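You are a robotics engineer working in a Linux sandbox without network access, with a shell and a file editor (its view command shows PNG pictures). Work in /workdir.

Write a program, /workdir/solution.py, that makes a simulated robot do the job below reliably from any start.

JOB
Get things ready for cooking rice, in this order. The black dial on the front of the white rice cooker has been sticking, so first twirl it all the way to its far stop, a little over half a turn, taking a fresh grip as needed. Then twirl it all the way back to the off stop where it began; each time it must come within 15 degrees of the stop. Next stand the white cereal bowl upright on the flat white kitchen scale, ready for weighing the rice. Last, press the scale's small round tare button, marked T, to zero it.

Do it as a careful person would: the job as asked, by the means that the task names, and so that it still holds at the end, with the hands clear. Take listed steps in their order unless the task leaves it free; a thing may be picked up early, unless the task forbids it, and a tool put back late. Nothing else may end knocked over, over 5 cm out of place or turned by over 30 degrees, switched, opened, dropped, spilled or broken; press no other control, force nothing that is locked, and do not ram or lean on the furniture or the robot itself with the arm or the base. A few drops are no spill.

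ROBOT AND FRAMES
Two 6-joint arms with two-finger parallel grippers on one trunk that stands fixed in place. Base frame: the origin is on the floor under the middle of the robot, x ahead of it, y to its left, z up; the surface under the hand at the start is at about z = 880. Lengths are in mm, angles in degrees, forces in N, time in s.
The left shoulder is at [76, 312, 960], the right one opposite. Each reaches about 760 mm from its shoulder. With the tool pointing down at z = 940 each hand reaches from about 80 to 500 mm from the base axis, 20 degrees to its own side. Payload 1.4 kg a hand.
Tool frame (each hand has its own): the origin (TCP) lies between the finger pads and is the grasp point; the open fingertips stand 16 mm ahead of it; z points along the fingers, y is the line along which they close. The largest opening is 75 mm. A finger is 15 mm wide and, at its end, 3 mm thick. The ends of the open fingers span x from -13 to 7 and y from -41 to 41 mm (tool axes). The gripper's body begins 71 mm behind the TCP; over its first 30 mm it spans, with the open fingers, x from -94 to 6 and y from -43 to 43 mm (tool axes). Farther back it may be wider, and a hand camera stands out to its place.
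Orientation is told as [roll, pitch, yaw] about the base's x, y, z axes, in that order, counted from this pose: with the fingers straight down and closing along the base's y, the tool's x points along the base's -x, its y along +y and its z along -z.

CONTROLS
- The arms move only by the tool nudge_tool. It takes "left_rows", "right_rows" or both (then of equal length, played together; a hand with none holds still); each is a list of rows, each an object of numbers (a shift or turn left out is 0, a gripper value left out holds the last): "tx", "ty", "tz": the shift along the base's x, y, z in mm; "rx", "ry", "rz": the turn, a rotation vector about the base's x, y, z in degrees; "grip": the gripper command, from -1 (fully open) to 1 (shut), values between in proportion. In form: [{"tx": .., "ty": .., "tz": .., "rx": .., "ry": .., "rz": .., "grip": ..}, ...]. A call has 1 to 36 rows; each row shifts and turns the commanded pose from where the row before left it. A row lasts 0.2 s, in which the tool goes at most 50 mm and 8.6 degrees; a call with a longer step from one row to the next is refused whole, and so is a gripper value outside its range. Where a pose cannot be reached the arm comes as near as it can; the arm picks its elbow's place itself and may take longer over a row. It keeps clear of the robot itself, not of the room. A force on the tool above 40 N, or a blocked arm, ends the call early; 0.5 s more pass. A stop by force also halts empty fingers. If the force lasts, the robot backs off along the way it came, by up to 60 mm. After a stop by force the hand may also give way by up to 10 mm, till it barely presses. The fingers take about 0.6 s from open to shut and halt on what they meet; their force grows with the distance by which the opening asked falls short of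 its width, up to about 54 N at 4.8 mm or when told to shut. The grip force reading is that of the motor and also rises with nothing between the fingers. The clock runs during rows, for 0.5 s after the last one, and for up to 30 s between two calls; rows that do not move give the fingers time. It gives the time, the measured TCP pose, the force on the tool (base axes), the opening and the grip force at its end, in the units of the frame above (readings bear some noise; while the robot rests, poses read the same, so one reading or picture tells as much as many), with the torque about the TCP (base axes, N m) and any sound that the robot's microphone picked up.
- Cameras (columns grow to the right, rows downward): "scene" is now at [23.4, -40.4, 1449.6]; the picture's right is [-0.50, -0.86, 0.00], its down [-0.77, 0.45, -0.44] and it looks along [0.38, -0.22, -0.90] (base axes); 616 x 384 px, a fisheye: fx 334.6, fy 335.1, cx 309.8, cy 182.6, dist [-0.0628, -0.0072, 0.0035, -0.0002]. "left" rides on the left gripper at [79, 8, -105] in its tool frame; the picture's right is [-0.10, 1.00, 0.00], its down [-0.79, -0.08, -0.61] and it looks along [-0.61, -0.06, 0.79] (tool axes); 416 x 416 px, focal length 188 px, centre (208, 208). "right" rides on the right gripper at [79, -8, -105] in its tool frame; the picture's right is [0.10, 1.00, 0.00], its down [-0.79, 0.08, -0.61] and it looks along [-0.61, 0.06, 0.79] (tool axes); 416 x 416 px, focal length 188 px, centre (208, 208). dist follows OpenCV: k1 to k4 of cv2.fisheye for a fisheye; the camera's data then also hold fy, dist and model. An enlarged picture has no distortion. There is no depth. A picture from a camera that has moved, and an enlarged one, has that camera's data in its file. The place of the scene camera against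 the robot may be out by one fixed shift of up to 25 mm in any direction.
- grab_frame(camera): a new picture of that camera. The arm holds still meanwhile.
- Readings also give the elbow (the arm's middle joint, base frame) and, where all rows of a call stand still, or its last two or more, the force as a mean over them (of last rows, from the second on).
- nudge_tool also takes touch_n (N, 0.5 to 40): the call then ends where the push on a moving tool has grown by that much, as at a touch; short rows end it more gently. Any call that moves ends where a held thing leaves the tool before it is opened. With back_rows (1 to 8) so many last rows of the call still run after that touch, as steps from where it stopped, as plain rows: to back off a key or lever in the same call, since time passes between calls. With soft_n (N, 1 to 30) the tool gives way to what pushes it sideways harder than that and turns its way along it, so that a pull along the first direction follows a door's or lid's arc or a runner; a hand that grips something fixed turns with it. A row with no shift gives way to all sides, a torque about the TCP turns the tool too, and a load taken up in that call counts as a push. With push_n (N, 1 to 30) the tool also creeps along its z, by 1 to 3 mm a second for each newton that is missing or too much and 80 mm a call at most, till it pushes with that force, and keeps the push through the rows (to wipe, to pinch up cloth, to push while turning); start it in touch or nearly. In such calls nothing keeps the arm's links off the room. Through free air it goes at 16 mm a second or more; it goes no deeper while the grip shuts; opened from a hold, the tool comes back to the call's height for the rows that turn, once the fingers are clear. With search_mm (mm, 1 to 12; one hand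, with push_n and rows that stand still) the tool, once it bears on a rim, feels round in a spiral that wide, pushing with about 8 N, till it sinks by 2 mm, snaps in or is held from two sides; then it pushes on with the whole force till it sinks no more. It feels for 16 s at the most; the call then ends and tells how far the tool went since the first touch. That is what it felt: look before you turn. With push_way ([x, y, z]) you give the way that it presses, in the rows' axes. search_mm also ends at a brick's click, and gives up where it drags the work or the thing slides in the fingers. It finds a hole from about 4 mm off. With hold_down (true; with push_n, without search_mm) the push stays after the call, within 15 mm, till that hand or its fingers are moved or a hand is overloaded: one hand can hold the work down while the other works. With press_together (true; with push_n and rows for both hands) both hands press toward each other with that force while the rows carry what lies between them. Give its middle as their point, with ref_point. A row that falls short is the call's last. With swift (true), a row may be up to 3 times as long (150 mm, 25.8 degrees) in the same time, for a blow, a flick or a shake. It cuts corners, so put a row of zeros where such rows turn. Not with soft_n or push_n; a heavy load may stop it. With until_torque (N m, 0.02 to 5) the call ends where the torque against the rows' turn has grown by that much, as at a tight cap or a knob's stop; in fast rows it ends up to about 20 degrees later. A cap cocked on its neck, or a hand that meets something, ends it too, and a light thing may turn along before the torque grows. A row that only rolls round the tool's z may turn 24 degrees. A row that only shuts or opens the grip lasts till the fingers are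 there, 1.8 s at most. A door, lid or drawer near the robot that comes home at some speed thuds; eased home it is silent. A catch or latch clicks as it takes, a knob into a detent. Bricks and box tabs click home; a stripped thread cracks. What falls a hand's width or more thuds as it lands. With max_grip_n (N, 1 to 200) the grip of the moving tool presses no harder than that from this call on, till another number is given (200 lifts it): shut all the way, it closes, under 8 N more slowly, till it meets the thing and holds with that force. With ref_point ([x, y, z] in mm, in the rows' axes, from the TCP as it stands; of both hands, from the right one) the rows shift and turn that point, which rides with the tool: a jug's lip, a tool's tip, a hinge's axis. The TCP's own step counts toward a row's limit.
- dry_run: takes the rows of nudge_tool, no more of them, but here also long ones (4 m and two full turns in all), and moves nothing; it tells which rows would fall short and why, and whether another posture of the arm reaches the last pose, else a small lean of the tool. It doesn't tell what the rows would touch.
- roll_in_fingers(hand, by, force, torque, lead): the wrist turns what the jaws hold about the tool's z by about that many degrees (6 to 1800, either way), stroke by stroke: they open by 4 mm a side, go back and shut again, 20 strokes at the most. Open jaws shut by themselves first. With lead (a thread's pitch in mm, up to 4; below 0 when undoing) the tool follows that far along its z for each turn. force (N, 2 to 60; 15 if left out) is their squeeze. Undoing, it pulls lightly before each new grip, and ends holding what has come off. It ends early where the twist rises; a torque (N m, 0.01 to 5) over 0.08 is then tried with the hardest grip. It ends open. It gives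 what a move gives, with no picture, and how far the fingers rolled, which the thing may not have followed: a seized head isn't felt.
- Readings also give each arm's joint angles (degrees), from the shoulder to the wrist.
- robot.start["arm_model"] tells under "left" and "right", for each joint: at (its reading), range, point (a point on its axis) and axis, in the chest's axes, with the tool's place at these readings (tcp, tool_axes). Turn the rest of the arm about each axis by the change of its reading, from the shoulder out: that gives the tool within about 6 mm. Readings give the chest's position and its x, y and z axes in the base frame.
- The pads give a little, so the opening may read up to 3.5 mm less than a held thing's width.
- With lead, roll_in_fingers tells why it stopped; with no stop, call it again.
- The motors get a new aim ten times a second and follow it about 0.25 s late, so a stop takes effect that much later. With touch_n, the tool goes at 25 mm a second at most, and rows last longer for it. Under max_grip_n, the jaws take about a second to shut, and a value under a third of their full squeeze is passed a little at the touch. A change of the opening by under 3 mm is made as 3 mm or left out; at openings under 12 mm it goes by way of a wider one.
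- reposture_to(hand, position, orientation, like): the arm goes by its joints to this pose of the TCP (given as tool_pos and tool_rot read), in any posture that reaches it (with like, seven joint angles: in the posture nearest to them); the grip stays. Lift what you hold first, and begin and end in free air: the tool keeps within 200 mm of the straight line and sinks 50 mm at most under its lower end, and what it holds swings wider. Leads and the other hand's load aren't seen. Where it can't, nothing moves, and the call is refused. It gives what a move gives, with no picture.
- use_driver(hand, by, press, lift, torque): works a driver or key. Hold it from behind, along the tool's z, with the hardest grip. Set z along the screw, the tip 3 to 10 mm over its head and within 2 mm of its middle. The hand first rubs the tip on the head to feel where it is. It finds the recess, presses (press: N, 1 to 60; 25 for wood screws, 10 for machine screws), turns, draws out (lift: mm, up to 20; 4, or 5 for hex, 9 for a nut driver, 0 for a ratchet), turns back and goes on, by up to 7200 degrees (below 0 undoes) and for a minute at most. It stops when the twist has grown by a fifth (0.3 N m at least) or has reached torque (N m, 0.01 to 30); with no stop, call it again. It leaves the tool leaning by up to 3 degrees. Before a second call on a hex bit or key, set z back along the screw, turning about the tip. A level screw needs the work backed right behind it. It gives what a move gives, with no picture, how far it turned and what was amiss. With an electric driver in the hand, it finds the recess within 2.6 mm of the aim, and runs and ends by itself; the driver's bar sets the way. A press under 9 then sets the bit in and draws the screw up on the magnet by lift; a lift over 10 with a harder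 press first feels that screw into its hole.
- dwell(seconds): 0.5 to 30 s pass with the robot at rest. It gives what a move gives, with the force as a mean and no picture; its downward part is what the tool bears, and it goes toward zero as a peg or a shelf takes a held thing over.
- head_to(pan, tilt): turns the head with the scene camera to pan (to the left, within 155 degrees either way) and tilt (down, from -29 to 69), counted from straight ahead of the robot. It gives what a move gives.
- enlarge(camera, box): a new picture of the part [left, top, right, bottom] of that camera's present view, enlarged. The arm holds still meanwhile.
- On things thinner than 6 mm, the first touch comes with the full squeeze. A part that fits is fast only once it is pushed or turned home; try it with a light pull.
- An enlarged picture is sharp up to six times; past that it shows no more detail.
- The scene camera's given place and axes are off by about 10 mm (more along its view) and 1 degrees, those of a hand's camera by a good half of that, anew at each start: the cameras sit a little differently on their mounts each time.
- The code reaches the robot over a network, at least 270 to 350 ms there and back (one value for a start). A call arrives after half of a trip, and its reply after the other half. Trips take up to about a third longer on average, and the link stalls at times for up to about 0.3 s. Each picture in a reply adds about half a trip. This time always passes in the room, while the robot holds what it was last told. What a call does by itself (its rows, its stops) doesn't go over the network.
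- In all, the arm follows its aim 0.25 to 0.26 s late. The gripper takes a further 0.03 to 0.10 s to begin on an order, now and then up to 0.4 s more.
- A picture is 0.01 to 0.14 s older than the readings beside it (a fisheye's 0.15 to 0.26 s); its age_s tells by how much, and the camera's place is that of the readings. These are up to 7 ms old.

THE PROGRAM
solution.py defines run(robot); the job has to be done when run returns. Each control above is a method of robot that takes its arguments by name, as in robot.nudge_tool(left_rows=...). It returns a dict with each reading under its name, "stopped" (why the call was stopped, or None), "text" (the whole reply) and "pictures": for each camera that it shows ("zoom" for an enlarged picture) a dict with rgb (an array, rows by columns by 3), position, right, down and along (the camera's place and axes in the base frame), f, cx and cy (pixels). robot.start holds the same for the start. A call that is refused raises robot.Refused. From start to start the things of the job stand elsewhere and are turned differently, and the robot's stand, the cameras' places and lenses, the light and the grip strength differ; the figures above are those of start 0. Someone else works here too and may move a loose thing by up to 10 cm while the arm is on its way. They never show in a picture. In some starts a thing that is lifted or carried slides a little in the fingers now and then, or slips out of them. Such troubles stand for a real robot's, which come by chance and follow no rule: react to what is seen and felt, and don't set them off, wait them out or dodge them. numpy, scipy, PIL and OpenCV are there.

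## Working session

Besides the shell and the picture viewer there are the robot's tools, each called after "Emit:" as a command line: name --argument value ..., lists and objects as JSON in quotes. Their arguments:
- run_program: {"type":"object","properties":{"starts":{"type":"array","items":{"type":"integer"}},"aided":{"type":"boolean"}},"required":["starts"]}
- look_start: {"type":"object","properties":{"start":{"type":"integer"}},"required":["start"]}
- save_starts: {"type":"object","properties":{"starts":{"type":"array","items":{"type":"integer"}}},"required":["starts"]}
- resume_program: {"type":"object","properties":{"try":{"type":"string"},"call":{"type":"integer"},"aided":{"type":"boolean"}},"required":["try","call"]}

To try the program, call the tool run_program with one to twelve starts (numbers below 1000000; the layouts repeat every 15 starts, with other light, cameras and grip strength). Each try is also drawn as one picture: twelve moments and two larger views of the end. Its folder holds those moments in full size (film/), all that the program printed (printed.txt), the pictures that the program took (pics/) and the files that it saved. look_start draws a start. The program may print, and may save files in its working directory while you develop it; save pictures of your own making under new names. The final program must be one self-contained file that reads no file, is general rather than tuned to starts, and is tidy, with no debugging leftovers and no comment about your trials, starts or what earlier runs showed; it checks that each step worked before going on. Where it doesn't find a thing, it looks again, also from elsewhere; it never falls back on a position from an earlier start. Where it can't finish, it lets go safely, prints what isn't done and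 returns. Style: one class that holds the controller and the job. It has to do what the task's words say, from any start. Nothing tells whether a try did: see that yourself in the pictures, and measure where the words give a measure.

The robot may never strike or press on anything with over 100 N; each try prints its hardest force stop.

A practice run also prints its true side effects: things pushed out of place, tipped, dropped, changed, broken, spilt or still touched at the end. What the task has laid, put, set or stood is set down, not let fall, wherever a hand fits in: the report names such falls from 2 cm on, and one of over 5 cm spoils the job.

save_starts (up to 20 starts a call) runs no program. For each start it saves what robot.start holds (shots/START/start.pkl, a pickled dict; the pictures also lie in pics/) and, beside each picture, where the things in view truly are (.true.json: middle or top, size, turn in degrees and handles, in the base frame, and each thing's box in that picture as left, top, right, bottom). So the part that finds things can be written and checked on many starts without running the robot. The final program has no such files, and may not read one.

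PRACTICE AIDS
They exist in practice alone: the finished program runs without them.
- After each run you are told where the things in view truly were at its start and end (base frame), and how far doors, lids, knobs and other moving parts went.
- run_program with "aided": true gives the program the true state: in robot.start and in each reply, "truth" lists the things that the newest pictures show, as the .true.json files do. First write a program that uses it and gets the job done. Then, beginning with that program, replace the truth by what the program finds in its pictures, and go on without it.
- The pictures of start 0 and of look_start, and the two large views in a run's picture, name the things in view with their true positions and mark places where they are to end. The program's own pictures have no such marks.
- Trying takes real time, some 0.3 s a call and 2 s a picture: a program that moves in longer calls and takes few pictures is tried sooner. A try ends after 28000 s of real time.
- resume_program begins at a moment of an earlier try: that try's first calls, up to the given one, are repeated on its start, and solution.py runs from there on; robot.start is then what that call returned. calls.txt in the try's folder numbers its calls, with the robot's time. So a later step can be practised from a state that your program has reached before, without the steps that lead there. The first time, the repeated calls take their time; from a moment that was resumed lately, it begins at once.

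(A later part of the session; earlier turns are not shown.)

```bash
cd /workdir; ls; ls dev dev/src; wc dev/src/*; cat dev/src/a_head.py dev/src/b_vis.py
```

```text
__pycache__
dev
pics
runs
shots
solution.py
start0
dev:
arm.py
base.py
br.sh
ed.py
kin.py
lg.py
mk.sh
mont.py
p1.py
src
t1.py
t2.py
t3.py
t4.py
t5.py
util.py
v1.py
vis.py

dev/src:
a_head.py
b_vis.py
c_arm.py
d_job.py
z_dbg.py
   73   465  3134 dev/src/a_head.py
  227  1503 10707 dev/src/b_vis.py
  207  1216 10165 dev/src/c_arm.py
  378  2155 18422 dev/src/d_job.py
   50   266  2234 dev/src/z_dbg.py
  935  5605 44662 total
"""Turn the rice cooker's dial to its far stop and back, stand the bowl on the scale, press tare.

The head camera finds the things roughly; the right hand's camera guides the last centimetres.
Lengths are in mm, angles in degrees, forces in N.
"""
import cv2
import numpy as np
from scipy.ndimage import map_coordinates, maximum_filter
from scipy.optimize import least_squares
from scipy.spatial.transform import Rotation

X, Y, UP = np.eye(3)
FINGERS_DOWN = np.diag([-1., 1., -1.])
COUNTER = 880.

# The shapes of the things.
DIAL_HEIGHT, PLATE_RADIUS, BAR_HEIGHT, DIAL_TRAVEL = 52., 35., 28., 210.
BOWL_RADII = np.array([33., 53., 63.5, 70., 75.])
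BOWL_LEVELS = np.array([1., 25., 38., 52., 66.])
BOWL_HEIGHT, RIM_LEVEL, BOWL_RADIUS, WALL_LEAN, BOWL_WEIGHT = 68., 66.5, 75., 19., 3.3
SCALE_HALF, SCALE_HEIGHT, BUTTON_HEIGHT, BUTTON_RADIUS = np.array([110., 85.]), 18., 21., 9.
# Places on the scale, counted from the top of its button: x to the back, y to the left.
SCALE_MIDDLE, PAN, DISPLAY = np.array([[86., 55., -3.], [104., 55., -3.], [0., 55., -3.]])

# The arm's six working joints, how far friction makes each trail its aim, and their stiffness (N mm a degree).
JOINTS = [0, 1, 3, 4, 5, 6]
TRAIL = np.array([.2, .75, .55, .4, .25, .35])
STIFFNESS = np.array([1400., 1400., 1400., 175., 175., 175.])
# Points of the tool: between the fingertips, the tips' leading corner, and balls (x, y, z, radius) round the hand.
PINCH, TIP = np.array([[-2., 0., 11.], [5., 0., 16.]])
HAND = np.array([(x, side * y, z, r) for side in (1, -1) for x, y, z, r in
                 ((0, 25, 12, 6), (-20, 28, -25, 22), (-4, 38, -75, 15), (-44, 38, -75, 15), (-84, 38, -75, 15))]
                + [(88, -8, -118, 17), (45, -4, -115, 15)] + [(-44, 0, z, 36) for z in range(-120, -281, -40)], float)
# At the dial the hand's camera keeps clear of the counter between these rolls.
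ROLL_MIDDLE, STROKE = 70., 30.
KNOB_GAP, RIM_GAP = 44., 50.
# The bowl is carried this far above the surface it is bound for.
CLEARANCE = 20.


def unit(v):
    return v / (np.linalg.norm(v, axis=-1, keepdims=True) + 1e-12)


def turn(vector):
    """Rotation matrix of a rotation vector."""
    return cv2.Rodrigues(np.radians(np.asarray(vector, float)))[0]


def turn_between(a, b):
    """Rotation vector that takes orientation a to b."""
    return Rotation.from_matrix(b @ a.T).as_rotvec(degrees=True)


def circle(radius, angles, height=0.):
    a = np.radians(angles)
    return np.stack(np.broadcast_arrays(radius * np.cos(a), radius * np.sin(a), height), -1)


def grid(spans, steps):
    ticks = [np.arange(-round(a / b), round(a / b) + 1) * b for a, b in zip(spans, steps)]
    return np.stack(np.meshgrid(*ticks, indexing='ij'), -1).reshape(-1, len(ticks))


def seek(score, best, axes, stages):
    """Coarse-to-fine grid search along the given axes; returns the best place and its score."""
    for spans, steps in stages:
        places = best + grid(spans, steps) @ axes
        scores = np.concatenate([score(part) for part in np.array_split(places, len(places) // 4000 + 1)])
        best = places[scores.argmax()]
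    return best, scores.max()


def project(pic, points):
    d = points - pic['position']
    x, y, z = d @ pic['right'], d @ pic['down'], d @ pic['along']
    if pic.get('model') == 'fisheye':
        r = np.hypot(x, y) + 1e-9
        a = np.arctan2(r, z)
        k = a * np.polyval(np.r_[pic['dist'][::-1], 1.], a * a) / r
    else:
        k = 1 / np.maximum(z, 1.)
    return np.stack([pic['cx'] + pic['f'] * k * x, pic['cy'] + pic.get('fy', pic['f']) * k * y], -1)


def shade(pic, points):
    """Log brightness of the picture where it shows these points; NaN outside it."""
    if 'shade' not in pic:
        pic['shade'] = np.log(cv2.GaussianBlur(pic['rgb'].mean(2), (0, 0), .8) + 10)
    uv = project(pic, points) - .5
    return map_coordinates(pic['shade'], [uv[..., 1], uv[..., 0]], order=1, cval=np.nan)


def contrast(pic, light, dark, soft=.4):
    """For each pair of points, from -1 to 1, how clearly the first is the brighter one."""
    return np.nan_to_num(np.tanh((shade(pic, light) - shade(pic, dark)) / soft))


def sight_axes(pic, point):
    """Two axes across the line of sight to a point, and one along it."""
    along = unit(point - pic['position'])
    across = unit(np.cross(pic['down'], along))
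    return np.stack([across, np.cross(along, across), along])


def disc_score(pic, centres, frame, radius, margin):
    """How well a dark disc on a light ground fits at each centre."""
    angles = np.arange(0, 360, 10)
    inner, outer = (centres[:, None] + circle(radius + m, angles) @ frame.T for m in (-margin, margin))
    return contrast(pic, outer, inner, 1.).mean(1)


def outline_score(pic, feet, margin):
    """How well the outline of the light bowl fits when it stands at each place."""
    feet = feet[:, None]
    view = unit(feet + 50 * UP - pic['position'])
    side = unit(np.cross(view, UP))
    ring = circle(1., np.arange(0, 360, 7.5))
    normal = ring[:, :1] * side + ring[:, 1:2] * np.cross(side, view)
    for _ in range(2):
        level = normal * [1, 1, 0]
        reach = np.linalg.norm(level, axis=-1, keepdims=True) * BOWL_RADII + normal[..., 2:] * BOWL_LEVELS
        k = reach.argmax(-1)[..., None]
        edge = feet + BOWL_RADII[k] * unit(level) + BOWL_LEVELS[k] * UP
        ray = unit(edge - pic['position'])
        normal = unit(normal - ray * (normal * ray).sum(-1, keepdims=True))
    return contrast(pic, edge - margin * normal, edge + margin * normal).mean(1)


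def ring_shades(pic, poses, radius, height, skirt, margin):
    """Shades just inside and just outside a ring's edge, all round, for each pose.

    A pose is a place, with or without the ring's slopes along x and y. The skirt is a wall below the near half.
    """
    ring = circle(radius, np.arange(0, 360, 5), height)
    edge = poses[:, None, :3] + ring
    if poses.shape[1] == 5:
        edge = edge + (poses[:, 3:] @ ring[:, :2].T)[..., None] * UP
    normal = unit(np.cross(edge - pic['position'], np.roll(edge, -1, 1) - np.roll(edge, 1, 1)))
    edge = edge - skirt * (normal[..., 2:] < 0) * UP
    return shade(pic, edge - margin * normal), shade(pic, edge + margin * normal)


def rim_score(pic, poses, margin):
    """How well the bowl's rim fits, of which only a part may be in view."""
    inside, outside = ring_shades(pic, poses, BOWL_RADIUS - .5, RIM_LEVEL, 0., margin)
    steps = np.tanh((inside - outside) / .2)
    return np.nansum(np.maximum(steps, -.6 * steps), 1) / np.maximum(np.isfinite(steps).sum(1), steps.shape[1] / 2)


def button_score(pic, poses, margin):
    """How well the dark button fits, on plain brightness, so that blur does not change its size."""
    inside, outside = ring_shades(pic, poses, BUTTON_RADIUS - .1, 0., 2.6, margin)
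    return np.nan_to_num(np.exp(outside) - np.exp(inside)).mean(1) / np.exp(np.median(pic['shade'][::8, ::8]))


def settle(score, pose, axes, steps):
    """Climb to the nearest peak of a score, trying all neighbours at the given steps, then at finer ones."""
    for fineness in (1, 2, 4):
        moves = grid(np.ones(len(steps)), np.ones(len(steps))) * steps / fineness @ axes
        for _ in range(12):
            scores = score(pose + moves)
            if scores.max() <= scores[len(moves) // 2]:
                break
            pose = pose + moves[scores.argmax()]
    return pose, scores.max()


def fit_ring(score, pic, pose, margins, steps):
    """Refine a ring's place and slopes; steps are across the view, along it, and in slope."""
    axes = np.eye(5)
    axes[:3, :3] = sight_axes(pic, pose[:3])
    for margin in margins:
        pose, quality = settle(lambda p: score(pic, p, margin) - 2 * (p[:, 3:] ** 2).sum(1), pose, axes,
                               np.repeat(steps, (2, 1, 2)))
    return pose, quality


def bowl_score(pic, feet, margin):
    return (outline_score(pic, feet, margin) + rim_score(pic, feet, .8 * margin)) / 2


def scale_points(poses, points):
    """Points of the scale in the base frame, for each pose (place of the button, yaw)."""
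    frames = Rotation.from_rotvec(poses[:, 3:] * UP, degrees=True).as_matrix()
    return poses[:, None, :3] + points @ frames.transpose(0, 2, 1)


def scale_score(pic, poses, margin):
    """How well the light scale with its dark button and display fits at each pose."""
    t = np.linspace(-.75, .75, 10)[:, None]
    a, b = SCALE_HALF
    edge = SCALE_MIDDLE + np.vstack([a * X + t * b * Y, -a * X + t * b * Y - 8 * UP,
                                     b * Y + t * a * X, -b * Y + t * a * X])
    out = np.repeat([X, -X, Y, -Y], len(t), axis=0)
    round_button = np.arange(0, 360, 30)
    bar = DISPLAY + t * 30 * Y
    light = np.vstack([edge - margin * out, circle(BUTTON_RADIUS + margin, round_button), bar + 18 * X])
    dark = np.vstack([edge + margin * out, circle(BUTTON_RADIUS - min(margin, 3), round_button), bar + 5 * X])
    return contrast(pic, scale_points(poses, light), scale_points(poses, dark)).mean(1)


def dial_frame(inward):
    """Axes of the dial's plate: up, a quarter turn clockwise from there, and into the cooker."""
    quarter = unit(np.cross(inward, UP))
    return np.stack([np.cross(quarter, inward), quarter, inward], 1)


def best_places(score, middle, spans, step, count):
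    """The best few separate peaks of a score over a level rectangle."""
    places = middle + grid((*spans, 0), (step, step, 1))
    scores = score(places).reshape(2 * round(spans[0] / step) + 1, -1)
    peaks = np.where(scores == maximum_filter(scores, 9), scores, -1).ravel()
    return places[peaks.argsort()[-count:]]


def spot_bowl(pic, level):
    found = [seek(lambda c: bowl_score(pic, c, 3.), place, sight_axes(pic, place), [((8, 8, 54), (2, 2, 6))])
             for place in best_places(lambda c: bowl_score(pic, c, 7.), np.array([520., -30., level]), (260, 420), 6., 6)]
    return max(found, key=lambda f: f[1])


def spot_dial(pic, level):
    frame = dial_frame(X)
    return seek(lambda c: disc_score(pic, c, frame, PLATE_RADIUS, 7.), np.array([760., -150., level + DIAL_HEIGHT]),
                np.eye(3), [((220, 350, 0), (5, 4, 1))])


def spot_scale(pic, level):
    """Try the darkest small spots on the counter as the scale's button, at every yaw."""
    places = best_places(lambda c: disc_score(pic, c, np.eye(3), BUTTON_RADIUS + 1, 5.),
                         np.array([500., 0., level + BUTTON_HEIGHT]), (225, 375), 2.5, 20)
    poses = np.array([np.r_[place, yaw] for place in places for yaw in range(-180, 180, 2)])
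    pose = poses[scale_score(pic, poses, 7.).argmax()]
    axes = np.eye(4)
    axes[:3, :3] = sight_axes(pic, pose[:3])
    return seek(lambda c: scale_score(pic, c, 3.), pose, axes, [((4, 4, 66, 4), (2, 2, 6, 1))])


def fit_plate(pic, centre, frame):
    """Fit the centre and lean of the dial's plate to its edge; also gives the share of the edge that fits."""
    angles, x = np.arange(-150, 151, 3.)[:, None], np.zeros(5)

    def placed(x):
        return centre + x[:3], turn(frame[:, :2] @ x[3:]) @ frame

    def misfit(x):
        c, axes = placed(x)
        depth = (c - pic['position']) @ axes[:, 2] / (rays @ axes[:, 2])
        radii = np.linalg.norm(pic['position'] + rays * depth[:, None] - c, axis=1)
        return np.r_[radii - PLATE_RADIUS, .1 * x[3:]]

    for width in (5., 2.5, 2.):
        c, axes = placed(x)
        spokes = c + circle(PLATE_RADIUS + np.linspace(-width, width, 41), angles) @ axes.T
        light = np.exp(shade(pic, spokes))
        clear = light[:, -1] > 1.7 * light[:, 0]
        steepest = np.nan_to_num(np.gradient(light, axis=1)).argmax(1)
        rays = (spokes[np.arange(len(angles)), steepest] - pic['position'])[clear]
        fit = least_squares(misfit, x, loss='cauchy', f_scale=.3)
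        x = fit.x
    return (*placed(x), (np.abs(fit.fun[:-2]) < .6).sum() / len(angles))


def read_pointer(pic, centre, frame):
    """Clockwise angle from upright of the white line on the dial's bar, and how clearly it shows."""
    def score(poses, inner, outer):
        along, across = (circle(1., poses[:, :1] + a) @ frame.T for a in (0, 90))
        line = (centre - BAR_HEIGHT * frame[:, 2] + across * poses[:, 1:2, None]
                + along * (poses[:, 2:, None] + np.linspace(6.5, 13, 14)[:, None]))
        sides = [contrast(pic, line + s * inner * across, line + s * outer * across, 2.) for s in (-1, 1)]
        return np.minimum(*sides).mean(1) - .01 * (poses[:, 1:] ** 2).sum(1)

    pose, clarity = seek(lambda p: score(p, .3, 2.5), np.array([105., 0., 0.]), np.eye(3), [((180, 1, 1), (2, 1, 1))])
    pose, _ = seek(lambda p: score(p, 1., 1.6), pose, np.eye(3), [((12, 2, 1), (.5, .1, .5))])
    return pose[0], clarity


def finger_outline(gap):
    """Points on the fingers' edges as the hand's camera sees them, and the edges' directions (tool axes)."""
    points, directions = [], []
    half = gap / 2 + .4
    for side in (1, -1):
        for a, b, count in (((6, 7.5, -12), (6, 2, 15), 14), ((6, 1.6, 16), (6, .2, 16), 4),
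                            ((5, 0, 16), (-6, 0, 16), 6), ((-6, 0, 16), (-30, 0, -11), 14)):
            a, b = ((np.array(end) + half * Y) * [1, side, 1] for end in (a, b))
            points += list(np.linspace(a, b, count))
            directions += [unit(b - a)] * count
    return np.array(points), np.array(directions)


def digits_width(pic, scale):
    """How wide the dark text on the scale's display is."""
    across, down = np.meshgrid(np.arange(-28., 28.1, .5), np.arange(-8., 8.1, 1.))
    points = DISPLAY + across.reshape(-1, 1) * Y + down.reshape(-1, 1) * X
    light = shade(pic, scale_points(scale[None], points)).reshape(across.shape)
    ink = np.flatnonzero((light < np.percentile(light, 80) - .6).sum(0) >= 2)
    return np.ptp(across[0, ink]) if len(ink) else 0.
```

```bash
cd /workdir; cat dev/src/c_arm.py
```

```text
class RiceJob:
    """Drives the right arm and the head through the job."""

    def __init__(self, robot):
        self.robot = robot
        self.reading = robot.start
        model, chest = robot.start['arm_model']['right'], np.array(robot.start['chest position'])
        self.axes = unit(np.array(model['axis'])[JOINTS])
        self.pivots = np.array(model['point'])[JOINTS] + chest
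        self.rest = np.array(model['at'])[JOINTS]
        self.limits = np.array(model['range'], float)[JOINTS].T
        self.limits[0, 2] = 25.
        self.rest_place = np.array(model['tcp']) + chest
        self.rest_axes = Rotation.from_matrix(np.array(model['tool_axes']).T).as_matrix()
        self.skew = np.eye(3)
        self.aim = self.joints()
        self.load, self.load_point = 0., TIP
        self.camera_shift = np.zeros(3)
        self.view = None
        self.dial = self.frame = self.pointer = self.off = None
        self.at_dial = False

    # ---- arm ----

    def pose(self):
        rotation = Rotation.from_euler('xyz', self.reading['right_tool_rot'], degrees=True)
        return np.array(self.reading['right_tool_pos']), rotation.as_matrix() @ FINGERS_DOWN @ self.skew

    def gap(self):
        return self.reading['right_finger_gap']

    def forward(self, q):
        """Tool place, tool axes and Jacobian at these joint angles."""
        rotation, shift, axes, pivots = np.eye(3), np.zeros(3), [], []
        for axis, pivot, angle in zip(self.axes, self.pivots, q - self.rest):
            axes.append(rotation @ axis)
            pivots.append(rotation @ pivot + shift)
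            step = turn(axis * angle)
            shift = rotation @ (pivot - step @ pivot) + shift
            rotation = rotation @ step
        place = rotation @ self.rest_place + shift
        jacobian = np.vstack([np.cross(axes, place - pivots).T, np.transpose(axes)])
        return place, rotation @ self.rest_axes @ self.skew, jacobian

    def inverse(self, place, axes, q=(0., 30., 80., 30., 90., 0.)):
        """Joint angles for a tool pose, or None where it is out of reach."""
        q, weights = np.array(q), np.repeat([1., 200.], 3)
        for _ in range(80):
            p, a, jacobian = self.forward(q)
            error = weights * np.r_[place - p, np.radians(turn_between(a, axes))]
            if np.linalg.norm(error) < .05:
                return q
            jacobian *= weights[:, None]
            step = np.degrees(np.linalg.solve(jacobian.T @ jacobian + 25 * np.eye(6), jacobian.T @ error))
            q = np.clip(q + step * min(1, 25 / np.abs(step).max()), *self.limits)
        return None

    def joints(self):
        coarse = np.array(self.reading['right_joint angles'])[JOINTS]
        fine = self.inverse(*self.pose(), coarse)
        return coarse if fine is None else fine

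    def lever(self, q, point):
        """How a point of the tool moves for each radian of each joint."""
        _, axes, jacobian = self.forward(q)
        return jacobian[:3] + np.cross(jacobian[3:].T, axes @ point).T

    def braced(self, q):
        """The aim at which the soft joints rest at q under the present load."""
        return q + self.load * self.lever(q, self.load_point)[2] / STIFFNESS

    def play(self, aims, gap=None, rest=1, **options):
        """Send the joints through these aims; False if the call was stopped."""
        rows = []
        place, axes, _ = self.forward(self.aim)
        for aim in aims:
            p, a, _ = self.forward(aim)
            step = np.r_[p - place, turn_between(axes, a)]
            count = int(max(np.linalg.norm(step[:3]) / 49, np.linalg.norm(step[3:]) / 8.4)) + 1
            rows += [dict(zip(('tx', 'ty', 'tz', 'rx', 'ry', 'rz'), map(float, step / count))) for _ in range(count)]
            place, axes, self.aim = p, a, aim
        rows += [{} for _ in range(rest)]
        if gap is not None:
            rows[0]['grip'] = 1 - gap / 37.5
        for i in range(0, len(rows), 36):
            self.reading = self.robot.nudge_tool(right_rows=rows[i:i + 36], **options)
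            if self.reading['stopped']:
                self.aim, self.load = self.joints(), 0.
                return False
        return True

    def glide(self, *poses, step=25., twist=5., gap=None, free=True):
        """Move smoothly through tool poses, leading each joint by what it trails; False if stopped.

        What a move through free air misses its end by is allowed for in the next one.
        """
        poses = [self.pose(), *poses]
        legs = [(b[0] - a[0], turn_between(a[1], b[1])) for a, b in zip(poses, poses[1:])]
        ends = np.cumsum([0] + [max(np.linalg.norm(d) / step, np.linalg.norm(w) / twist, .01) for d, w in legs])
        speeds = np.r_[.5, np.ones(int(ends[-1])), .5, .2]
        start = q = self.joints()
        aims, lead = [], np.zeros(6)
        for s in np.cumsum(speeds) / speeds.sum() * ends[-1]:
            k = min(np.searchsorted(ends, s), len(legs)) - 1
            part = (s - ends[k]) / (ends[k + 1] - ends[k])
            ahead = self.inverse(poses[k][0] + part * legs[k][0], turn(part * legs[k][1]) @ poses[k][1], q)
            if ahead is None:
                raise RuntimeError('a pose is out of reach')
            lead = np.clip(lead + 8 * (ahead - q), -1, 1)
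            aims.append(self.braced(ahead) + TRAIL * lead)
            q = ahead
        if not self.play(aims, gap):
            return False
        if free:
            miss = np.clip(q - self.joints(), -4, 4)
            sure = (np.abs(q - start) > 2 * TRAIL) & (np.abs(lead) == 1)
            self.aim = self.aim - miss + np.where(sure, .5 * np.clip(miss, -.8, .8), np.clip(miss, -1.5, 1.5))
        return True

    def travel(self, *poses, **options):
        """A glide on which nothing should be met."""
        if not self.glide(*poses, **options):
            raise RuntimeError(f"the arm was stopped ({self.reading['stopped']})")

    def trim(self, point, target):
        """Bring a point of the tool sideways onto a target with the wrist alone, which moves finest."""
        place, axes = self.pose()
        q, step = self.joints(), np.zeros(6)
        wrist = self.lever(q, point)[:, 3:5]
        step[3:5] = np.degrees(np.linalg.lstsq(wrist, target - place - axes @ point, rcond=None)[0])
        aim = self.braced(q) + step + TRAIL * np.clip(step / .15, -1, 1)
        return self.play([(self.aim + aim) / 2, aim])

    def bear(self, load, rows=5):
        """Change the upward force that the arm exerts at its load point, smoothly."""
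        q = self.joints()
        before, self.load = self.braced(q), load
        return self.play(np.linspace(self.aim, self.aim + self.braced(q) - before, rows + 1)[1:])

    def fingers(self, gap, force=200):
        """Open or shut the fingers with the arm at ease where it is."""
        self.load = 0.
        return self.play([self.joints()], gap, rest=5 if gap == 0 else 2, max_grip_n=force)

    def comfort(self, pose):
        """Room that a pose leaves to the elbow's and wrist's limits, and the hand to the robot's right flank."""
        q = self.inverse(*pose)
        if q is None:
            return -np.inf
        flank = (pose[0][1] + HAND[:, :3] @ pose[1][1] - HAND[:, 3]).min() - (self.pivots[0, 1] - 115)
        return min(q[2] - 42, 150 - q[2], 88 - q[3], flank / 2)

    def stand_back(self, place=(290., -315., 1050.)):
        """Rise clear of the things, then draw the hand out of the head camera's view."""
        self.skew = np.eye(3)
        here, axes = self.pose()
        raised = (np.r_[here[:2], max(here[2], 1030.)], axes)
        path = [raised] if self.inverse(*raised) is not None else []
        self.travel(*path, (np.array(place), turn([0, -15, 0]) @ FINGERS_DOWN), step=35., twist=6.)

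    # ---- cameras ----

    def picture(self, camera, box=None):
        if box is None:
            pic = self.robot.grab_frame(camera=camera)['pictures'][camera]
        else:
            pic = self.robot.enlarge(camera=camera, box=[int(v) for v in box])['pictures']['zoom']
        pic = {key: np.array(value, float) if isinstance(value, (list, tuple)) else value for key, value in pic.items()}
        if camera == 'right':
            place, axes = self.pose()
            righted = axes @ self.skew @ axes.T
            pic['position'] = place + righted @ (pic['position'] - place) - axes @ self.camera_shift
            pic.update({key: righted @ pic[key] for key in ('right', 'down', 'along')})
        return pic

    def close_up(self, camera, pic, point, half):
        """An enlarged picture round where a point shows in the camera's whole picture."""
        middle = np.clip(project(pic, point), half, np.array(pic['rgb'].shape[1::-1]) - half)
        return self.picture(camera, np.r_[middle - half, middle + half])

    def level_by(self, ring):
        """Correct the tool's read axes by how a level ring seems to slope; returns the ring's corrected middle."""
        place, axes = self.pose()
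        righting = turn(np.degrees(np.cross(unit(np.r_[-np.clip(ring[3:], -.15, .15), 1.]), UP)))
        self.skew = self.skew @ axes.T @ righting @ axes
        return place + righting @ (ring[:3] - place)

    def calibrate_hand_camera(self):
        """Find how far the camera sits from its given place, by where it sees the fingertips."""
        pic = self.picture('right', (138, 150, 278, 290))
        place, axes = self.pose()
        points, directions = finger_outline(self.gap())
        points = place + points @ axes.T
        normals = unit(np.cross(directions @ axes.T, points - pic['position']))

        def score(shifts, margin):
            edge = points + shifts[:, None]
            return np.abs(contrast(pic, edge + margin * normals, edge - margin * normals)).mean(1)

        view = sight_axes(pic, place)
        shift, _ = seek(lambda s: score(s, .9), np.zeros(3), view, [((14, 14, 20), (.8, .8, 2.5))])
        shift, quality = seek(lambda s: score(s, .4), shift, view, [((1, 1, 3), (.125, .125, .25))])
        self.note('tips', axes.T @ shift, quality)
        if quality > .4:
            self.camera_shift += axes.T @ shift
        return quality > .4
```

```bash
cd /workdir; cat dev/src/d_job.py dev/src/z_dbg.py; cat dev/br.sh dev/mk.sh dev/ed.py dev/lg.py
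```

```text
    def survey(self):
        """Scale (button and yaw), bowl (middle of its foot) and dial in one head picture; None where unsure."""
        pic = self.picture('scene')
        scale, scale_fit = spot_scale(pic, COUNTER)
        level = scale[2] - BUTTON_HEIGHT if scale_fit > .55 else COUNTER
        (bowl, bowl_fit), (dial, dial_fit) = spot_bowl(pic, level), spot_dial(pic, level)
        on_scale = np.all(np.abs((bowl - scale[:3]) @ turn([0, 0, scale[3]]) - SCALE_MIDDLE)[:2] < SCALE_HALF)
        sight = bowl + RIM_LEVEL * UP - pic['position']
        bowl = bowl + sight * (level + SCALE_HEIGHT * on_scale - bowl[2]) / sight[2]
        for place in (scale, bowl, dial):
            place[2] += COUNTER - level
        self.note('survey', scale, scale_fit, bowl, bowl_fit, dial, dial_fit)
        return {'scale': scale if scale_fit > .55 else None, 'bowl': bowl if bowl_fit > .54 else None,
                'dial': dial if dial_fit > .55 else None}

    def find(self, *names):
        """Look for these things, if need be again with the head and the hand elsewhere."""
        for view, hand in (((-10, 47), None), ((-25, 55), (250., -300., 1150.)), ((5, 42), (300., -150., 1200.)),
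                           ((-15, 38), (290., -315., 1050.))):
            if hand:
                self.stand_back(hand)
            if view != self.view:
                self.reading, self.view = self.robot.head_to(pan=view[0], tilt=view[1]), view
            seen = self.survey()
            missing = [name for name in names if seen[name] is None]
            if not missing:
                return [seen[name] for name in names]
        raise RuntimeError('could not find the ' + ' and the '.join(missing))

    # ---- dial ----

    def knob(self, back=0.):
        return self.dial - (10.5 + back) * self.frame[:, 2]

    def dial_pose(self, roll, back=0., above=0.):
        """Tool pose with the fingertips on either side of the round knob, or that far back from it."""
        lean = turn([roll, 0, 0]) @ turn([0, 0, -8]) @ turn([0, -75, 0]) @ FINGERS_DOWN
        axes = self.frame @ dial_frame(X).T @ lean
        return self.knob(back) + above * UP - axes @ PINCH, axes

    def dial_room(self, bowl):
        """How far the hand would stay from a bowl at this place while it works the dial."""
        poses = [self.dial_pose(ROLL_MIDDLE + side * STROKE / 2, back) for side in (-1, 0, 1) for back in (0, 25, 50)]
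        balls = np.array([place + HAND[:, :3] @ axes.T for place, axes in poses])
        beside = np.linalg.norm(balls[..., :2] - bowl[:2], axis=-1) - BOWL_RADIUS
        over = balls[..., 2] - COUNTER - BOWL_HEIGHT
        return (np.hypot(np.maximum(beside, 0), np.maximum(over, 0)) - HAND[:, 3]).min()

    def see_dial(self, doubt=12.):
        """Measure the plate and the pointer with the hand's camera; False if they do not show well."""
        pic = self.picture('right', (128, 90, 298, 260) if doubt < 20 else None)
        stages = [((doubt, doubt, 1.5 * doubt), (doubt / 12, doubt / 12, doubt / 4)), ((3, 3, 9), (1, 1, 3))]
        centre, quality = seek(lambda c: disc_score(pic, c, self.frame, PLATE_RADIUS, 2 + doubt / 20), self.dial,
                               sight_axes(pic, self.dial), stages)
        centre, axes, share = fit_plate(pic, centre, self.frame)
        frame = dial_frame(axes[:, 2])
        pointer, clarity = read_pointer(pic, centre, frame)
        self.note('dial', centre, quality, share, frame[:, 2] * 57.3, 'pointer', pointer, clarity)
        if quality < .45 or share < .35 or (doubt < 20 and clarity < .2):
            return False
        self.dial, self.frame, self.pointer = centre, frame, pointer
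        return True

    def approach_dial(self):
        """Bring the hand before the dial, first standing the bowl aside if it is in the way."""
        for _ in range(6):
            scale, bowl, self.dial = self.find('scale', 'bowl', 'dial')
            self.frame = dial_frame(X)
            self.note('room', self.dial_room(bowl))
            if self.dial_room(bowl) < 25:
                self.park_bowl(bowl, scale)
            else:
                self.travel(self.dial_pose(ROLL_MIDDLE, 120, 90), step=35., twist=7., gap=KNOB_GAP)
                bowl = self.survey()['bowl']
                if (bowl is None or self.dial_room(bowl) > 15) and self.see_dial(60.):
                    return
            self.stand_back()
        raise RuntimeError('could not get at the dial')

    def line_up(self, roll, back):
        """Centre the open fingers on the knob's axis by sight; this also reads the pointer."""
        self.travel(self.dial_pose(roll, back), step=12., twist=7., gap=KNOB_GAP)
        for attempt in range(8):
            if not self.see_dial():
                self.travel(self.dial_pose(roll, 50, 10), step=15.)
                self.see_dial(30.)
                self.travel(self.dial_pose(roll, max(back, 20)), step=12.)
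                continue
            place, axes = self.pose()
            miss = self.frame.T @ (self.knob(back) - place - axes @ PINCH)
            aside, allowed = np.hypot(*miss[:2]), 3 + attempt / 3
            self.note('miss', miss)
            if max(aside, abs(miss[2])) < allowed:
                return
            if allowed < aside < 10 and abs(miss[2]) < 10:
                self.trim(PINCH, self.knob(back))
            else:
                self.travel(self.dial_pose(roll, back), step=8.)
        raise RuntimeError('could not line up with the dial')

    def stroke(self, angle, force):
        """Pinch the knob, turn it about its axis and let go."""
        self.fingers(0, force)
        if self.gap() > 25:
            place, axes = self.pose()
            hub = place + axes @ PINCH
            turns = [turn(self.frame[:, 2] * a) for a in np.linspace(0, angle, 5)[1:]]
            self.glide(*[(hub + t @ (place - hub), t @ axes) for t in turns], free=False)
        self.note('turned', angle)
        self.fingers(KNOB_GAP)

    def twirl(self, stop):
        """Turn stroke by stroke until the pointer is at the stop and no longer follows the hand."""
        way = np.sign(stop - self.pointer)
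        roll, force = ROLL_MIDDLE - way * STROKE / 2, 25
        self.line_up(roll, 0)
        for _ in range(20):
            before = self.pointer
            angle = np.clip(way * (stop - before) + 10, 12, STROKE)
            self.stroke(way * angle, force)
            self.line_up(roll, 0)
            gained, left = way * (self.pointer - before), way * (stop - self.pointer)
            if left < 7 and gained < angle - 6:
                return
            if gained < angle / 2:
                force = min(force + 12, 50)
        raise RuntimeError('the dial did not reach its stop')

    def leave_dial(self):
        place, axes = self.pose()
        self.travel((place - 45 * self.frame[:, 2], axes), self.dial_pose(ROLL_MIDDLE, 120, 90))
        self.at_dial = False

    def dial_to_far_stop(self):
        self.approach_dial()
        roll, self.at_dial = ROLL_MIDDLE - STROKE / 2, True
        self.travel(self.dial_pose(roll, 55, 15), step=20.)
        self.see_dial(18.)
        self.line_up(roll, 20)
        self.off = self.pointer
        self.twirl(self.off + DIAL_TRAVEL)

    def dial_to_off(self):
        self.twirl(self.off)
        self.leave_dial()
        self.stand_back()

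    # ---- bowl ----

    def rim_pose(self, foot, grip, above=0., back=0.):
        """Tool pose that pinches the rim of a bowl at this place, the pads flat on its wall.

        A grip is how far round the rim from the shoulder it lies (to the left, or below 0 to the right)
        and how far the tool tilts along the rim.
        """
        out = turn([0, 0, -grip[0]]) @ unit((self.pivots[0] - foot) * [1, 1, 0])
        sin, cos = np.sin(np.radians(WALL_LEAN)), np.cos(np.radians(WALL_LEAN))
        along, across = -sin * out - cos * UP, np.sign(grip[0]) * (cos * out - sin * UP)
        axes = np.stack([np.cross(across, along), across, along], 1) @ turn([0, -grip[1], 0])
        return foot + (BOWL_RADIUS - 6) * out + (BOWL_HEIGHT - 10 + above) * UP - back * axes[:, 2], axes

    def lookout_pose(self, foot, grip):
        """Tool pose from which the hand's camera sees the whole bowl."""
        axes = self.rim_pose(foot, grip)[1]
        return foot + 50 * UP - axes @ [35., 0., 120.], axes

    def plan_grips(self, foot, goal, sides):
        """The comfort and the grips for lifting and setting down: of one side and tilt, as upright as may be."""
        def best(side, tilt, poses):
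            grips = [(side * round_rim, tilt) for round_rim in (45, 30, 15)]
            return max(((min(12, *map(self.comfort, poses(grip))), grip) for grip in grips), key=lambda pair: pair[0])

        plans = []
        for side in sides:
            for tilt in (35, 42, 50):
                lift = best(side, tilt, lambda g: (self.lookout_pose(foot, g), self.rim_pose(foot, g, 40)))
                drop = best(side, tilt, lambda g: (self.rim_pose(goal, g), self.rim_pose(goal, g, 25)))
                plans.append((min(lift[0], drop[0]), lift[1], drop[1]))
        plan = max(plans, key=lambda plan: plan[0])
        self.note('plan', foot, goal, float(plan[0]), plan[1:])
        return plan

    def grasp_bowl(self, foot, grip):
        """Close in on the bowl by sight and pinch its rim; False if it is not where it was, or not held."""
        self.travel(self.lookout_pose(foot, grip), step=35., twist=7., gap=RIM_GAP)
        pic = self.picture('right')
        foot, _ = seek(lambda c: bowl_score(pic, c, 5.), foot, np.eye(3), [((50, 50, 30), (5, 5, 5))])
        ring, quality = fit_ring(rim_score, pic, np.r_[foot, 0, 0], (4., 2., 1.2), (2, 3, .03))
        self.note('bowl', ring[:3], ring[3:] * 57, quality)
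        if quality < .5:
            return False
        foot = self.level_by(ring + [0, 0, RIM_LEVEL, 0, 0]) - RIM_LEVEL * UP
        self.travel(self.rim_pose(foot, grip, 15, 60), step=20.)
        pic = self.picture('right')
        seen, quality = seek(lambda c: bowl_score(pic, c, 1.6), foot, np.eye(3),
                             [((12, 12, 9), (1.5, 1.5, 1.5)), ((2, 2, 2), (.5, .5, .5))])
        self.note('rim', seen, seen - foot, quality)
        if quality < .5:
            return False
        pinch = self.rim_pose(seen, grip)
        self.travel(self.rim_pose(seen, grip, 0, 35), pinch, step=12.)
        if np.linalg.norm(self.pose()[0] - pinch[0]) > 5:
            self.travel(pinch, step=8., free=False)
        if self.pose()[0][2] - pinch[0][2] > 8:
            return False
        self.fingers(0)
        self.load_point = pinch[1].T @ (seen + 30 * UP - pinch[0])
        return self.holding()

    def holding(self):
        return 2 < self.gap() < 25 and self.reading['right_grasp_force'] > 8

    def carry(self, *poses, **options):
        return self.glide(*poses, **options) and self.holding()

    def see_button(self, button, doubt):
        """The top of the tare button by the hand's camera, or None."""
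        pic = self.picture('right')
        button, _ = seek(lambda c: disc_score(pic, c, np.eye(3), BUTTON_RADIUS, 2.5), button,
                         sight_axes(pic, button), [((doubt, doubt, 16), (1.5, 1.5, 16))])
        pic = self.close_up('right', pic, button, 40)
        button, _ = seek(lambda c: button_score(pic, c, 1.5), button, sight_axes(pic, button), [((4, 4, 42), (1, 1, 6))])
        ring, quality = fit_ring(button_score, pic, np.r_[button, 0, 0], (1., .4), (.4, 3, .03))
        self.note('button', ring[:3], ring[3:] * 57, quality)
        return ring[:3] if quality > .2 else None

    def set_down(self):
        """Let the surface take the bowl's weight, feel that it bears, and open the fingers."""
        self.bear(0.)
        for _ in range(6):
            place, axes = self.pose()
            self.glide((place - 12 * UP, axes), step=5., free=False)
            self.note('sank', place[2] - self.pose()[0][2])
            if place[2] - self.pose()[0][2] < 5:
                break
        self.fingers(RIM_GAP)

    def let_go(self):
        """Open the fingers and draw them up off the rim."""
        if self.holding():
            self.set_down()
        elif self.gap() < RIM_GAP - 5:
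            self.fingers(RIM_GAP)
        place, axes = self.pose()
        self.travel((place + 15 * UP - 55 * axes[:, 2], axes), step=15.)

    def move_bowl(self, foot, goal, lift, drop, scale=None):
        """One attempt to take the bowl, low over the counter, to a spot there or on the scale."""
        if self.grasp_bowl(foot, lift):
            place, axes = self.pose()
            shift = place - self.rim_pose(foot, lift)[0]
            shift = shift * [1, 1, 0] if np.linalg.norm(shift[:2]) < 45 else np.zeros(3)
            level = place[2] - self.rim_pose(foot, lift)[0][2]
            self.bear(BOWL_WEIGHT, 3)
            held = self.carry((place + (goal[2] + CLEARANCE - foot[2]) * UP, axes), step=10.)
            if held and scale is not None:
                edge = goal + shift - turn([0, 0, scale[3]]) @ (70 * Y)
                held = self.carry(self.rim_pose(edge, drop, level + CLEARANCE), step=15.)
                button = self.see_button(scale[:3] + shift, 50.) if held else None
                if button is not None:
                    shift = (button - scale[:3]) * [1, 1, 0]
            if held and self.carry(self.rim_pose(goal + shift, drop, level + CLEARANCE), step=15.):
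                self.carry(self.rim_pose(goal + shift, drop, level + 2), step=6., free=False)
        self.let_go()

    def park_bowl(self, bowl, scale):
        """Stand the bowl on the counter beside the scale, as far as may be from the work at the dial."""
        beside = SCALE_MIDDLE - (SCALE_HALF[1] + BOWL_RADIUS + 20) * Y
        spots = scale_points(scale[None], beside + np.linspace(-SCALE_HALF[0], 0, 7)[:, None] * X)[0]
        spot = np.r_[max(spots, key=self.dial_room)[:2], COUNTER]
        self.move_bowl(bowl, spot, *self.plan_grips(bowl, spot, (1, -1))[1:])

    def bowl_on_scale(self):
        for attempt in range(8):
            scale, bowl = self.find('scale', 'bowl')
            pan = scale_points(scale[None], PAN[None])[0, 0]
            self.note('off pan', bowl - pan)
            if np.linalg.norm((bowl - pan)[:2]) < 22 + 2 * attempt:
                return
            if attempt < 7:
                comfort, lift, drop = self.plan_grips(bowl, pan, (1,))
                if comfort < 3 and np.linalg.norm(bowl - pan) > 280:
                    self.park_bowl(bowl, scale)
                else:
                    self.move_bowl(bowl, pan, lift, drop, scale)
                self.stand_back()
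        raise RuntimeError('the bowl is not on the middle of the scale')

    # ---- tare ----

    def button_pose(self, button, above):
        """Tool pose with the shut fingertips over the button, leaning away from the bowl."""
        out = button - self.pivots[0]
        axes = turn([0, 0, np.degrees(np.arctan2(out[1], out[0]))]) @ turn([0, -38, 0]) @ FINGERS_DOWN
        return button + above * UP - axes @ TIP, axes

    def press_button(self, button, force):
        """One attempt to close in on the button by sight and press it."""
        back = unit((self.pivots[0] - button) * [1, 1, 0])
        self.travel(self.button_pose(button + 45 * back, 100), step=35., twist=7., gap=0)
        button = self.see_button(button, 50.)
        for above in (40, 12):
            if button is None:
                return
            self.travel(self.button_pose(button, above), step=15.)
            button = self.see_button(button, 20.)
        if button is None:
            return
        self.glide(self.button_pose(button, -3), step=6., free=False)
        self.note('touch', self.pose()[0] + self.pose()[1] @ TIP - button)
        self.load_point = TIP
        self.bear(-force)
        self.picture('right', (168, 140, 248, 220))
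        self.note('press', self.pose()[0] + self.pose()[1] @ TIP - button)
        self.bear(0., 2)
        self.travel(self.button_pose(button + 10 * back, 50), step=20.)

    def shows_zero(self):
        """Whether the display holds a single digit, where the bowl's weight takes three."""
        pic = self.picture('scene')
        scale, _ = spot_scale(pic, COUNTER)
        pic = self.close_up('scene', pic, scale_points(scale[None], DISPLAY[None] + 40 * X)[0, 0], 55)
        scale, _ = settle(lambda c: scale_score(pic, c, 1.5), scale, np.eye(4), np.ones(4))
        width = digits_width(pic, scale)
        self.note('digits', width)
        return 20 < width < 37

    def tare(self):
        scale, = self.find('scale')
        self.shows_zero()
        for force in (4., 7., 11., 16., 22.):
            self.press_button(scale[:3], force)
            self.stand_back()
            scale, = self.find('scale')
            if self.shows_zero():
                return
        raise RuntimeError('the scale does not show zero')

    # ---- the job ----

    def prepare(self):
        for place in ((290., -315., 1050.), (420., -280., 1060.), (350., -200., 1100.)):
            self.stand_back(place)
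            self.fingers(RIM_GAP)
            if self.calibrate_hand_camera():
                return

    def withdraw(self):
        """After a failure: let go of whatever is held and take the hand away."""
        try:
            if self.at_dial:
                self.fingers(KNOB_GAP)
                self.leave_dial()
            elif self.holding():
                self.let_go()
            self.load = 0.
            self.stand_back()
        except (RuntimeError, self.robot.Refused) as error:
            print(f'The hand could not be drawn back: {error}.')

    def run(self):
        steps = [('getting the hand ready', self.prepare),
                 ('turning the dial to its far stop', self.dial_to_far_stop),
                 ('turning the dial back to off', self.dial_to_off),
                 ('standing the bowl on the scale', self.bowl_on_scale),
                 ('pressing tare', self.tare)]
        for k, (_, step) in enumerate(steps):
            try:
                step()
            except (RuntimeError, self.robot.Refused) as error:
                print(f"Stopped: {error}. Not done: {', '.join(name for name, _ in steps[k:])}.")
                self.withdraw()
                return
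        print('The job is done.')


def run(robot):
    RiceJob(robot).run()


import pickle as _pk
np.set_printoptions(precision=2, suppress=True, linewidth=200)
class _Spy:
    def __init__(s, r): s._r = r; s.start = r.start; s.Refused = r.Refused; s.n = 0; s.truth = {}; s.log = []
    def __getattr__(s, k):
        f = getattr(s._r, k)
        def g(**kw):
            o = f(**kw); s.n += 1
            for t in o.get('truth') or []: s.truth[t['name']] = t
            s.log.append((s.n, k, kw, {a: b for a, b in o.items() if a not in ('pictures', 'text')}))
            if o.get('stopped'): _out('STOP', s.n, o['stopped'])
            if o.get('heard'): _out('HEAR', s.n, o['heard'])
            return o
        return g
_lines = []
def _out(*a): _lines.append(' '.join(('%.2f' % x) if isinstance(x, float) else str(x) for x in a))
def _note(self, *a):
    r = self.reading; t = self.robot.truth.get('rice cooker heat dial', {}).get('now')
    _out('#%d' % self.robot.n, *a, *(['true', 210 - t] if t is not None and a[0] == 'dial' else []))
RiceJob.note = _note
_play = RiceJob.play
def _p(self, aims, *a, **k):
    ok = _play(self, aims, *a, **k); r = self.reading
    self.robot.log.append((self.robot.n, 'aim', self.aim.copy(), self.joints()))
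    _out('   .%d t%.0f' % (self.robot.n, r['time_s']), 'p', r['right_tool_pos'], 'lag', self.aim - self.braced(self.joints()), 'F', r['right_ft_force'], 'M', r['right_moment'], 'gap', r['right_finger_gap'], r['right_grasp_force'])
    return ok
RiceJob.play = _p
_glide = RiceJob.glide
def _g(self, *poses, **k):
    ok = _glide(self, *poses, **k)
    _out('      glide err', self.pose()[0] - poses[-1][0], turn_between(poses[-1][1], self.pose()[1]), 'q', self.joints().round())
    return ok
RiceJob.glide = _g
_pic = RiceJob.picture
def _pc(self, *a, **k):
    p = _pic(self, *a, **k)
    self.robot.log.append((self.robot.n, 'pic', {k: v for k, v in p.items() if k != 'rgb'}, self.pose(), self.gap()))
    return p
RiceJob.picture = _pc
_run = run
def run(robot):
    s = _Spy(robot)
    try:
        _run(s)
    except Exception:
        import traceback; _out(traceback.format_exc()); print(traceback.format_exc()[-600:])
    finally:
        open('log.txt', 'w').write('\n'.join(_lines) + '\n'); _pk.dump(s.log, open('log.pkl', 'wb')); _lines.clear()
# brief log without the dial strokes
for d in "$@"; do echo "== $d"; grep -vE '^ +(\.|glide)| dial \[| miss |gripped|turned|HEAR.*click' /workdir/runs/$d/log.txt | sed 's/  */ /g' | cut -c1-170; done
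cd /workdir; cat dev/src/[a-y]_*.py dev/src/z_dbg.py > solution.py; python3 -m py_compile solution.py
def sub(f,*pairs):
    f='/workdir/dev/src/'+f; s=open(f).read()
    for a,b in pairs:
        assert s.count(a)==1,(f,a,s.count(a)); s=s.replace(a,b)
    open(f,'w').write(s)
def cut(f,a,b,new):
    f='/workdir/dev/src/'+f; s=open(f).read(); i=s.index(a); j=s.index(b,i); open(f,'w').write(s[:i]+new+s[j:])
import sys,glob,time,json,pickle,os; sys.path.insert(0,'/workdir/dev')
exec(open('/workdir/dev/src/a_head.py').read()+open('/workdir/dev/src/b_vis.py').read())
np.set_printoptions(precision=2, suppress=True, linewidth=200)
def pics(run):
    d=glob.glob(f'/workdir/runs/{run}*')[0]; out={}; T={}; fs=sorted(f for f in glob.glob(d+'/pics/*.png') if '/000_' not in f)
    for l in pickle.load(open(d+'/log.pkl','rb')):
        if l[1]=='pic':
            f=fs[:1]; fs=fs[1:]
            if not f: continue
            p=dict(l[2]); p['rgb']=cv2.imread(f[0])[:,:,::-1].copy(); p['tool']=l[3]; p['gap']=l[4]; p['truth']=dict(T); out[l[0]]=p
        elif l[1]!='aim':
            for t in l[3].get('truth') or []: T[t['name']]=t
    return out
def draw(p,pts=(),gam=.6,label=''):
    im=(255*(p['rgb'][:,:,::-1]/255.)**gam).astype('uint8').copy()
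    for P,col in zip(pts,[(0,0,255),(0,255,0),(255,128,0),(0,255,255)]):
        for u in project(p,np.array(P).reshape(-1,3)):
            if abs(u).max()<2000: cv2.circle(im,(int(u[0]),int(u[1])),1,col,-1)
    cv2.putText(im,str(label),(4,14),0,.5,(0,255,255),1); return im
def sheet(ims,cols=4,size=380,f='/tmp/a.png'):
    o=[]
    for a in ims:
        s=size/max(a.shape[:2]); a=cv2.resize(a,None,fx=s,fy=s,interpolation=cv2.INTER_AREA); c=np.zeros((size,size,3),'uint8'); c[:a.shape[0],:a.shape[1]]=a[:size,:size]; o.append(c)
    while len(o)%cols: o.append(o[0]*0)
    cv2.imwrite(f,np.vstack([np.hstack(o[i:i+cols]) for i in range(0,len(o),cols)]))
```

```bash
cd /workdir; sh dev/mk.sh
```

```text
(no output)
```

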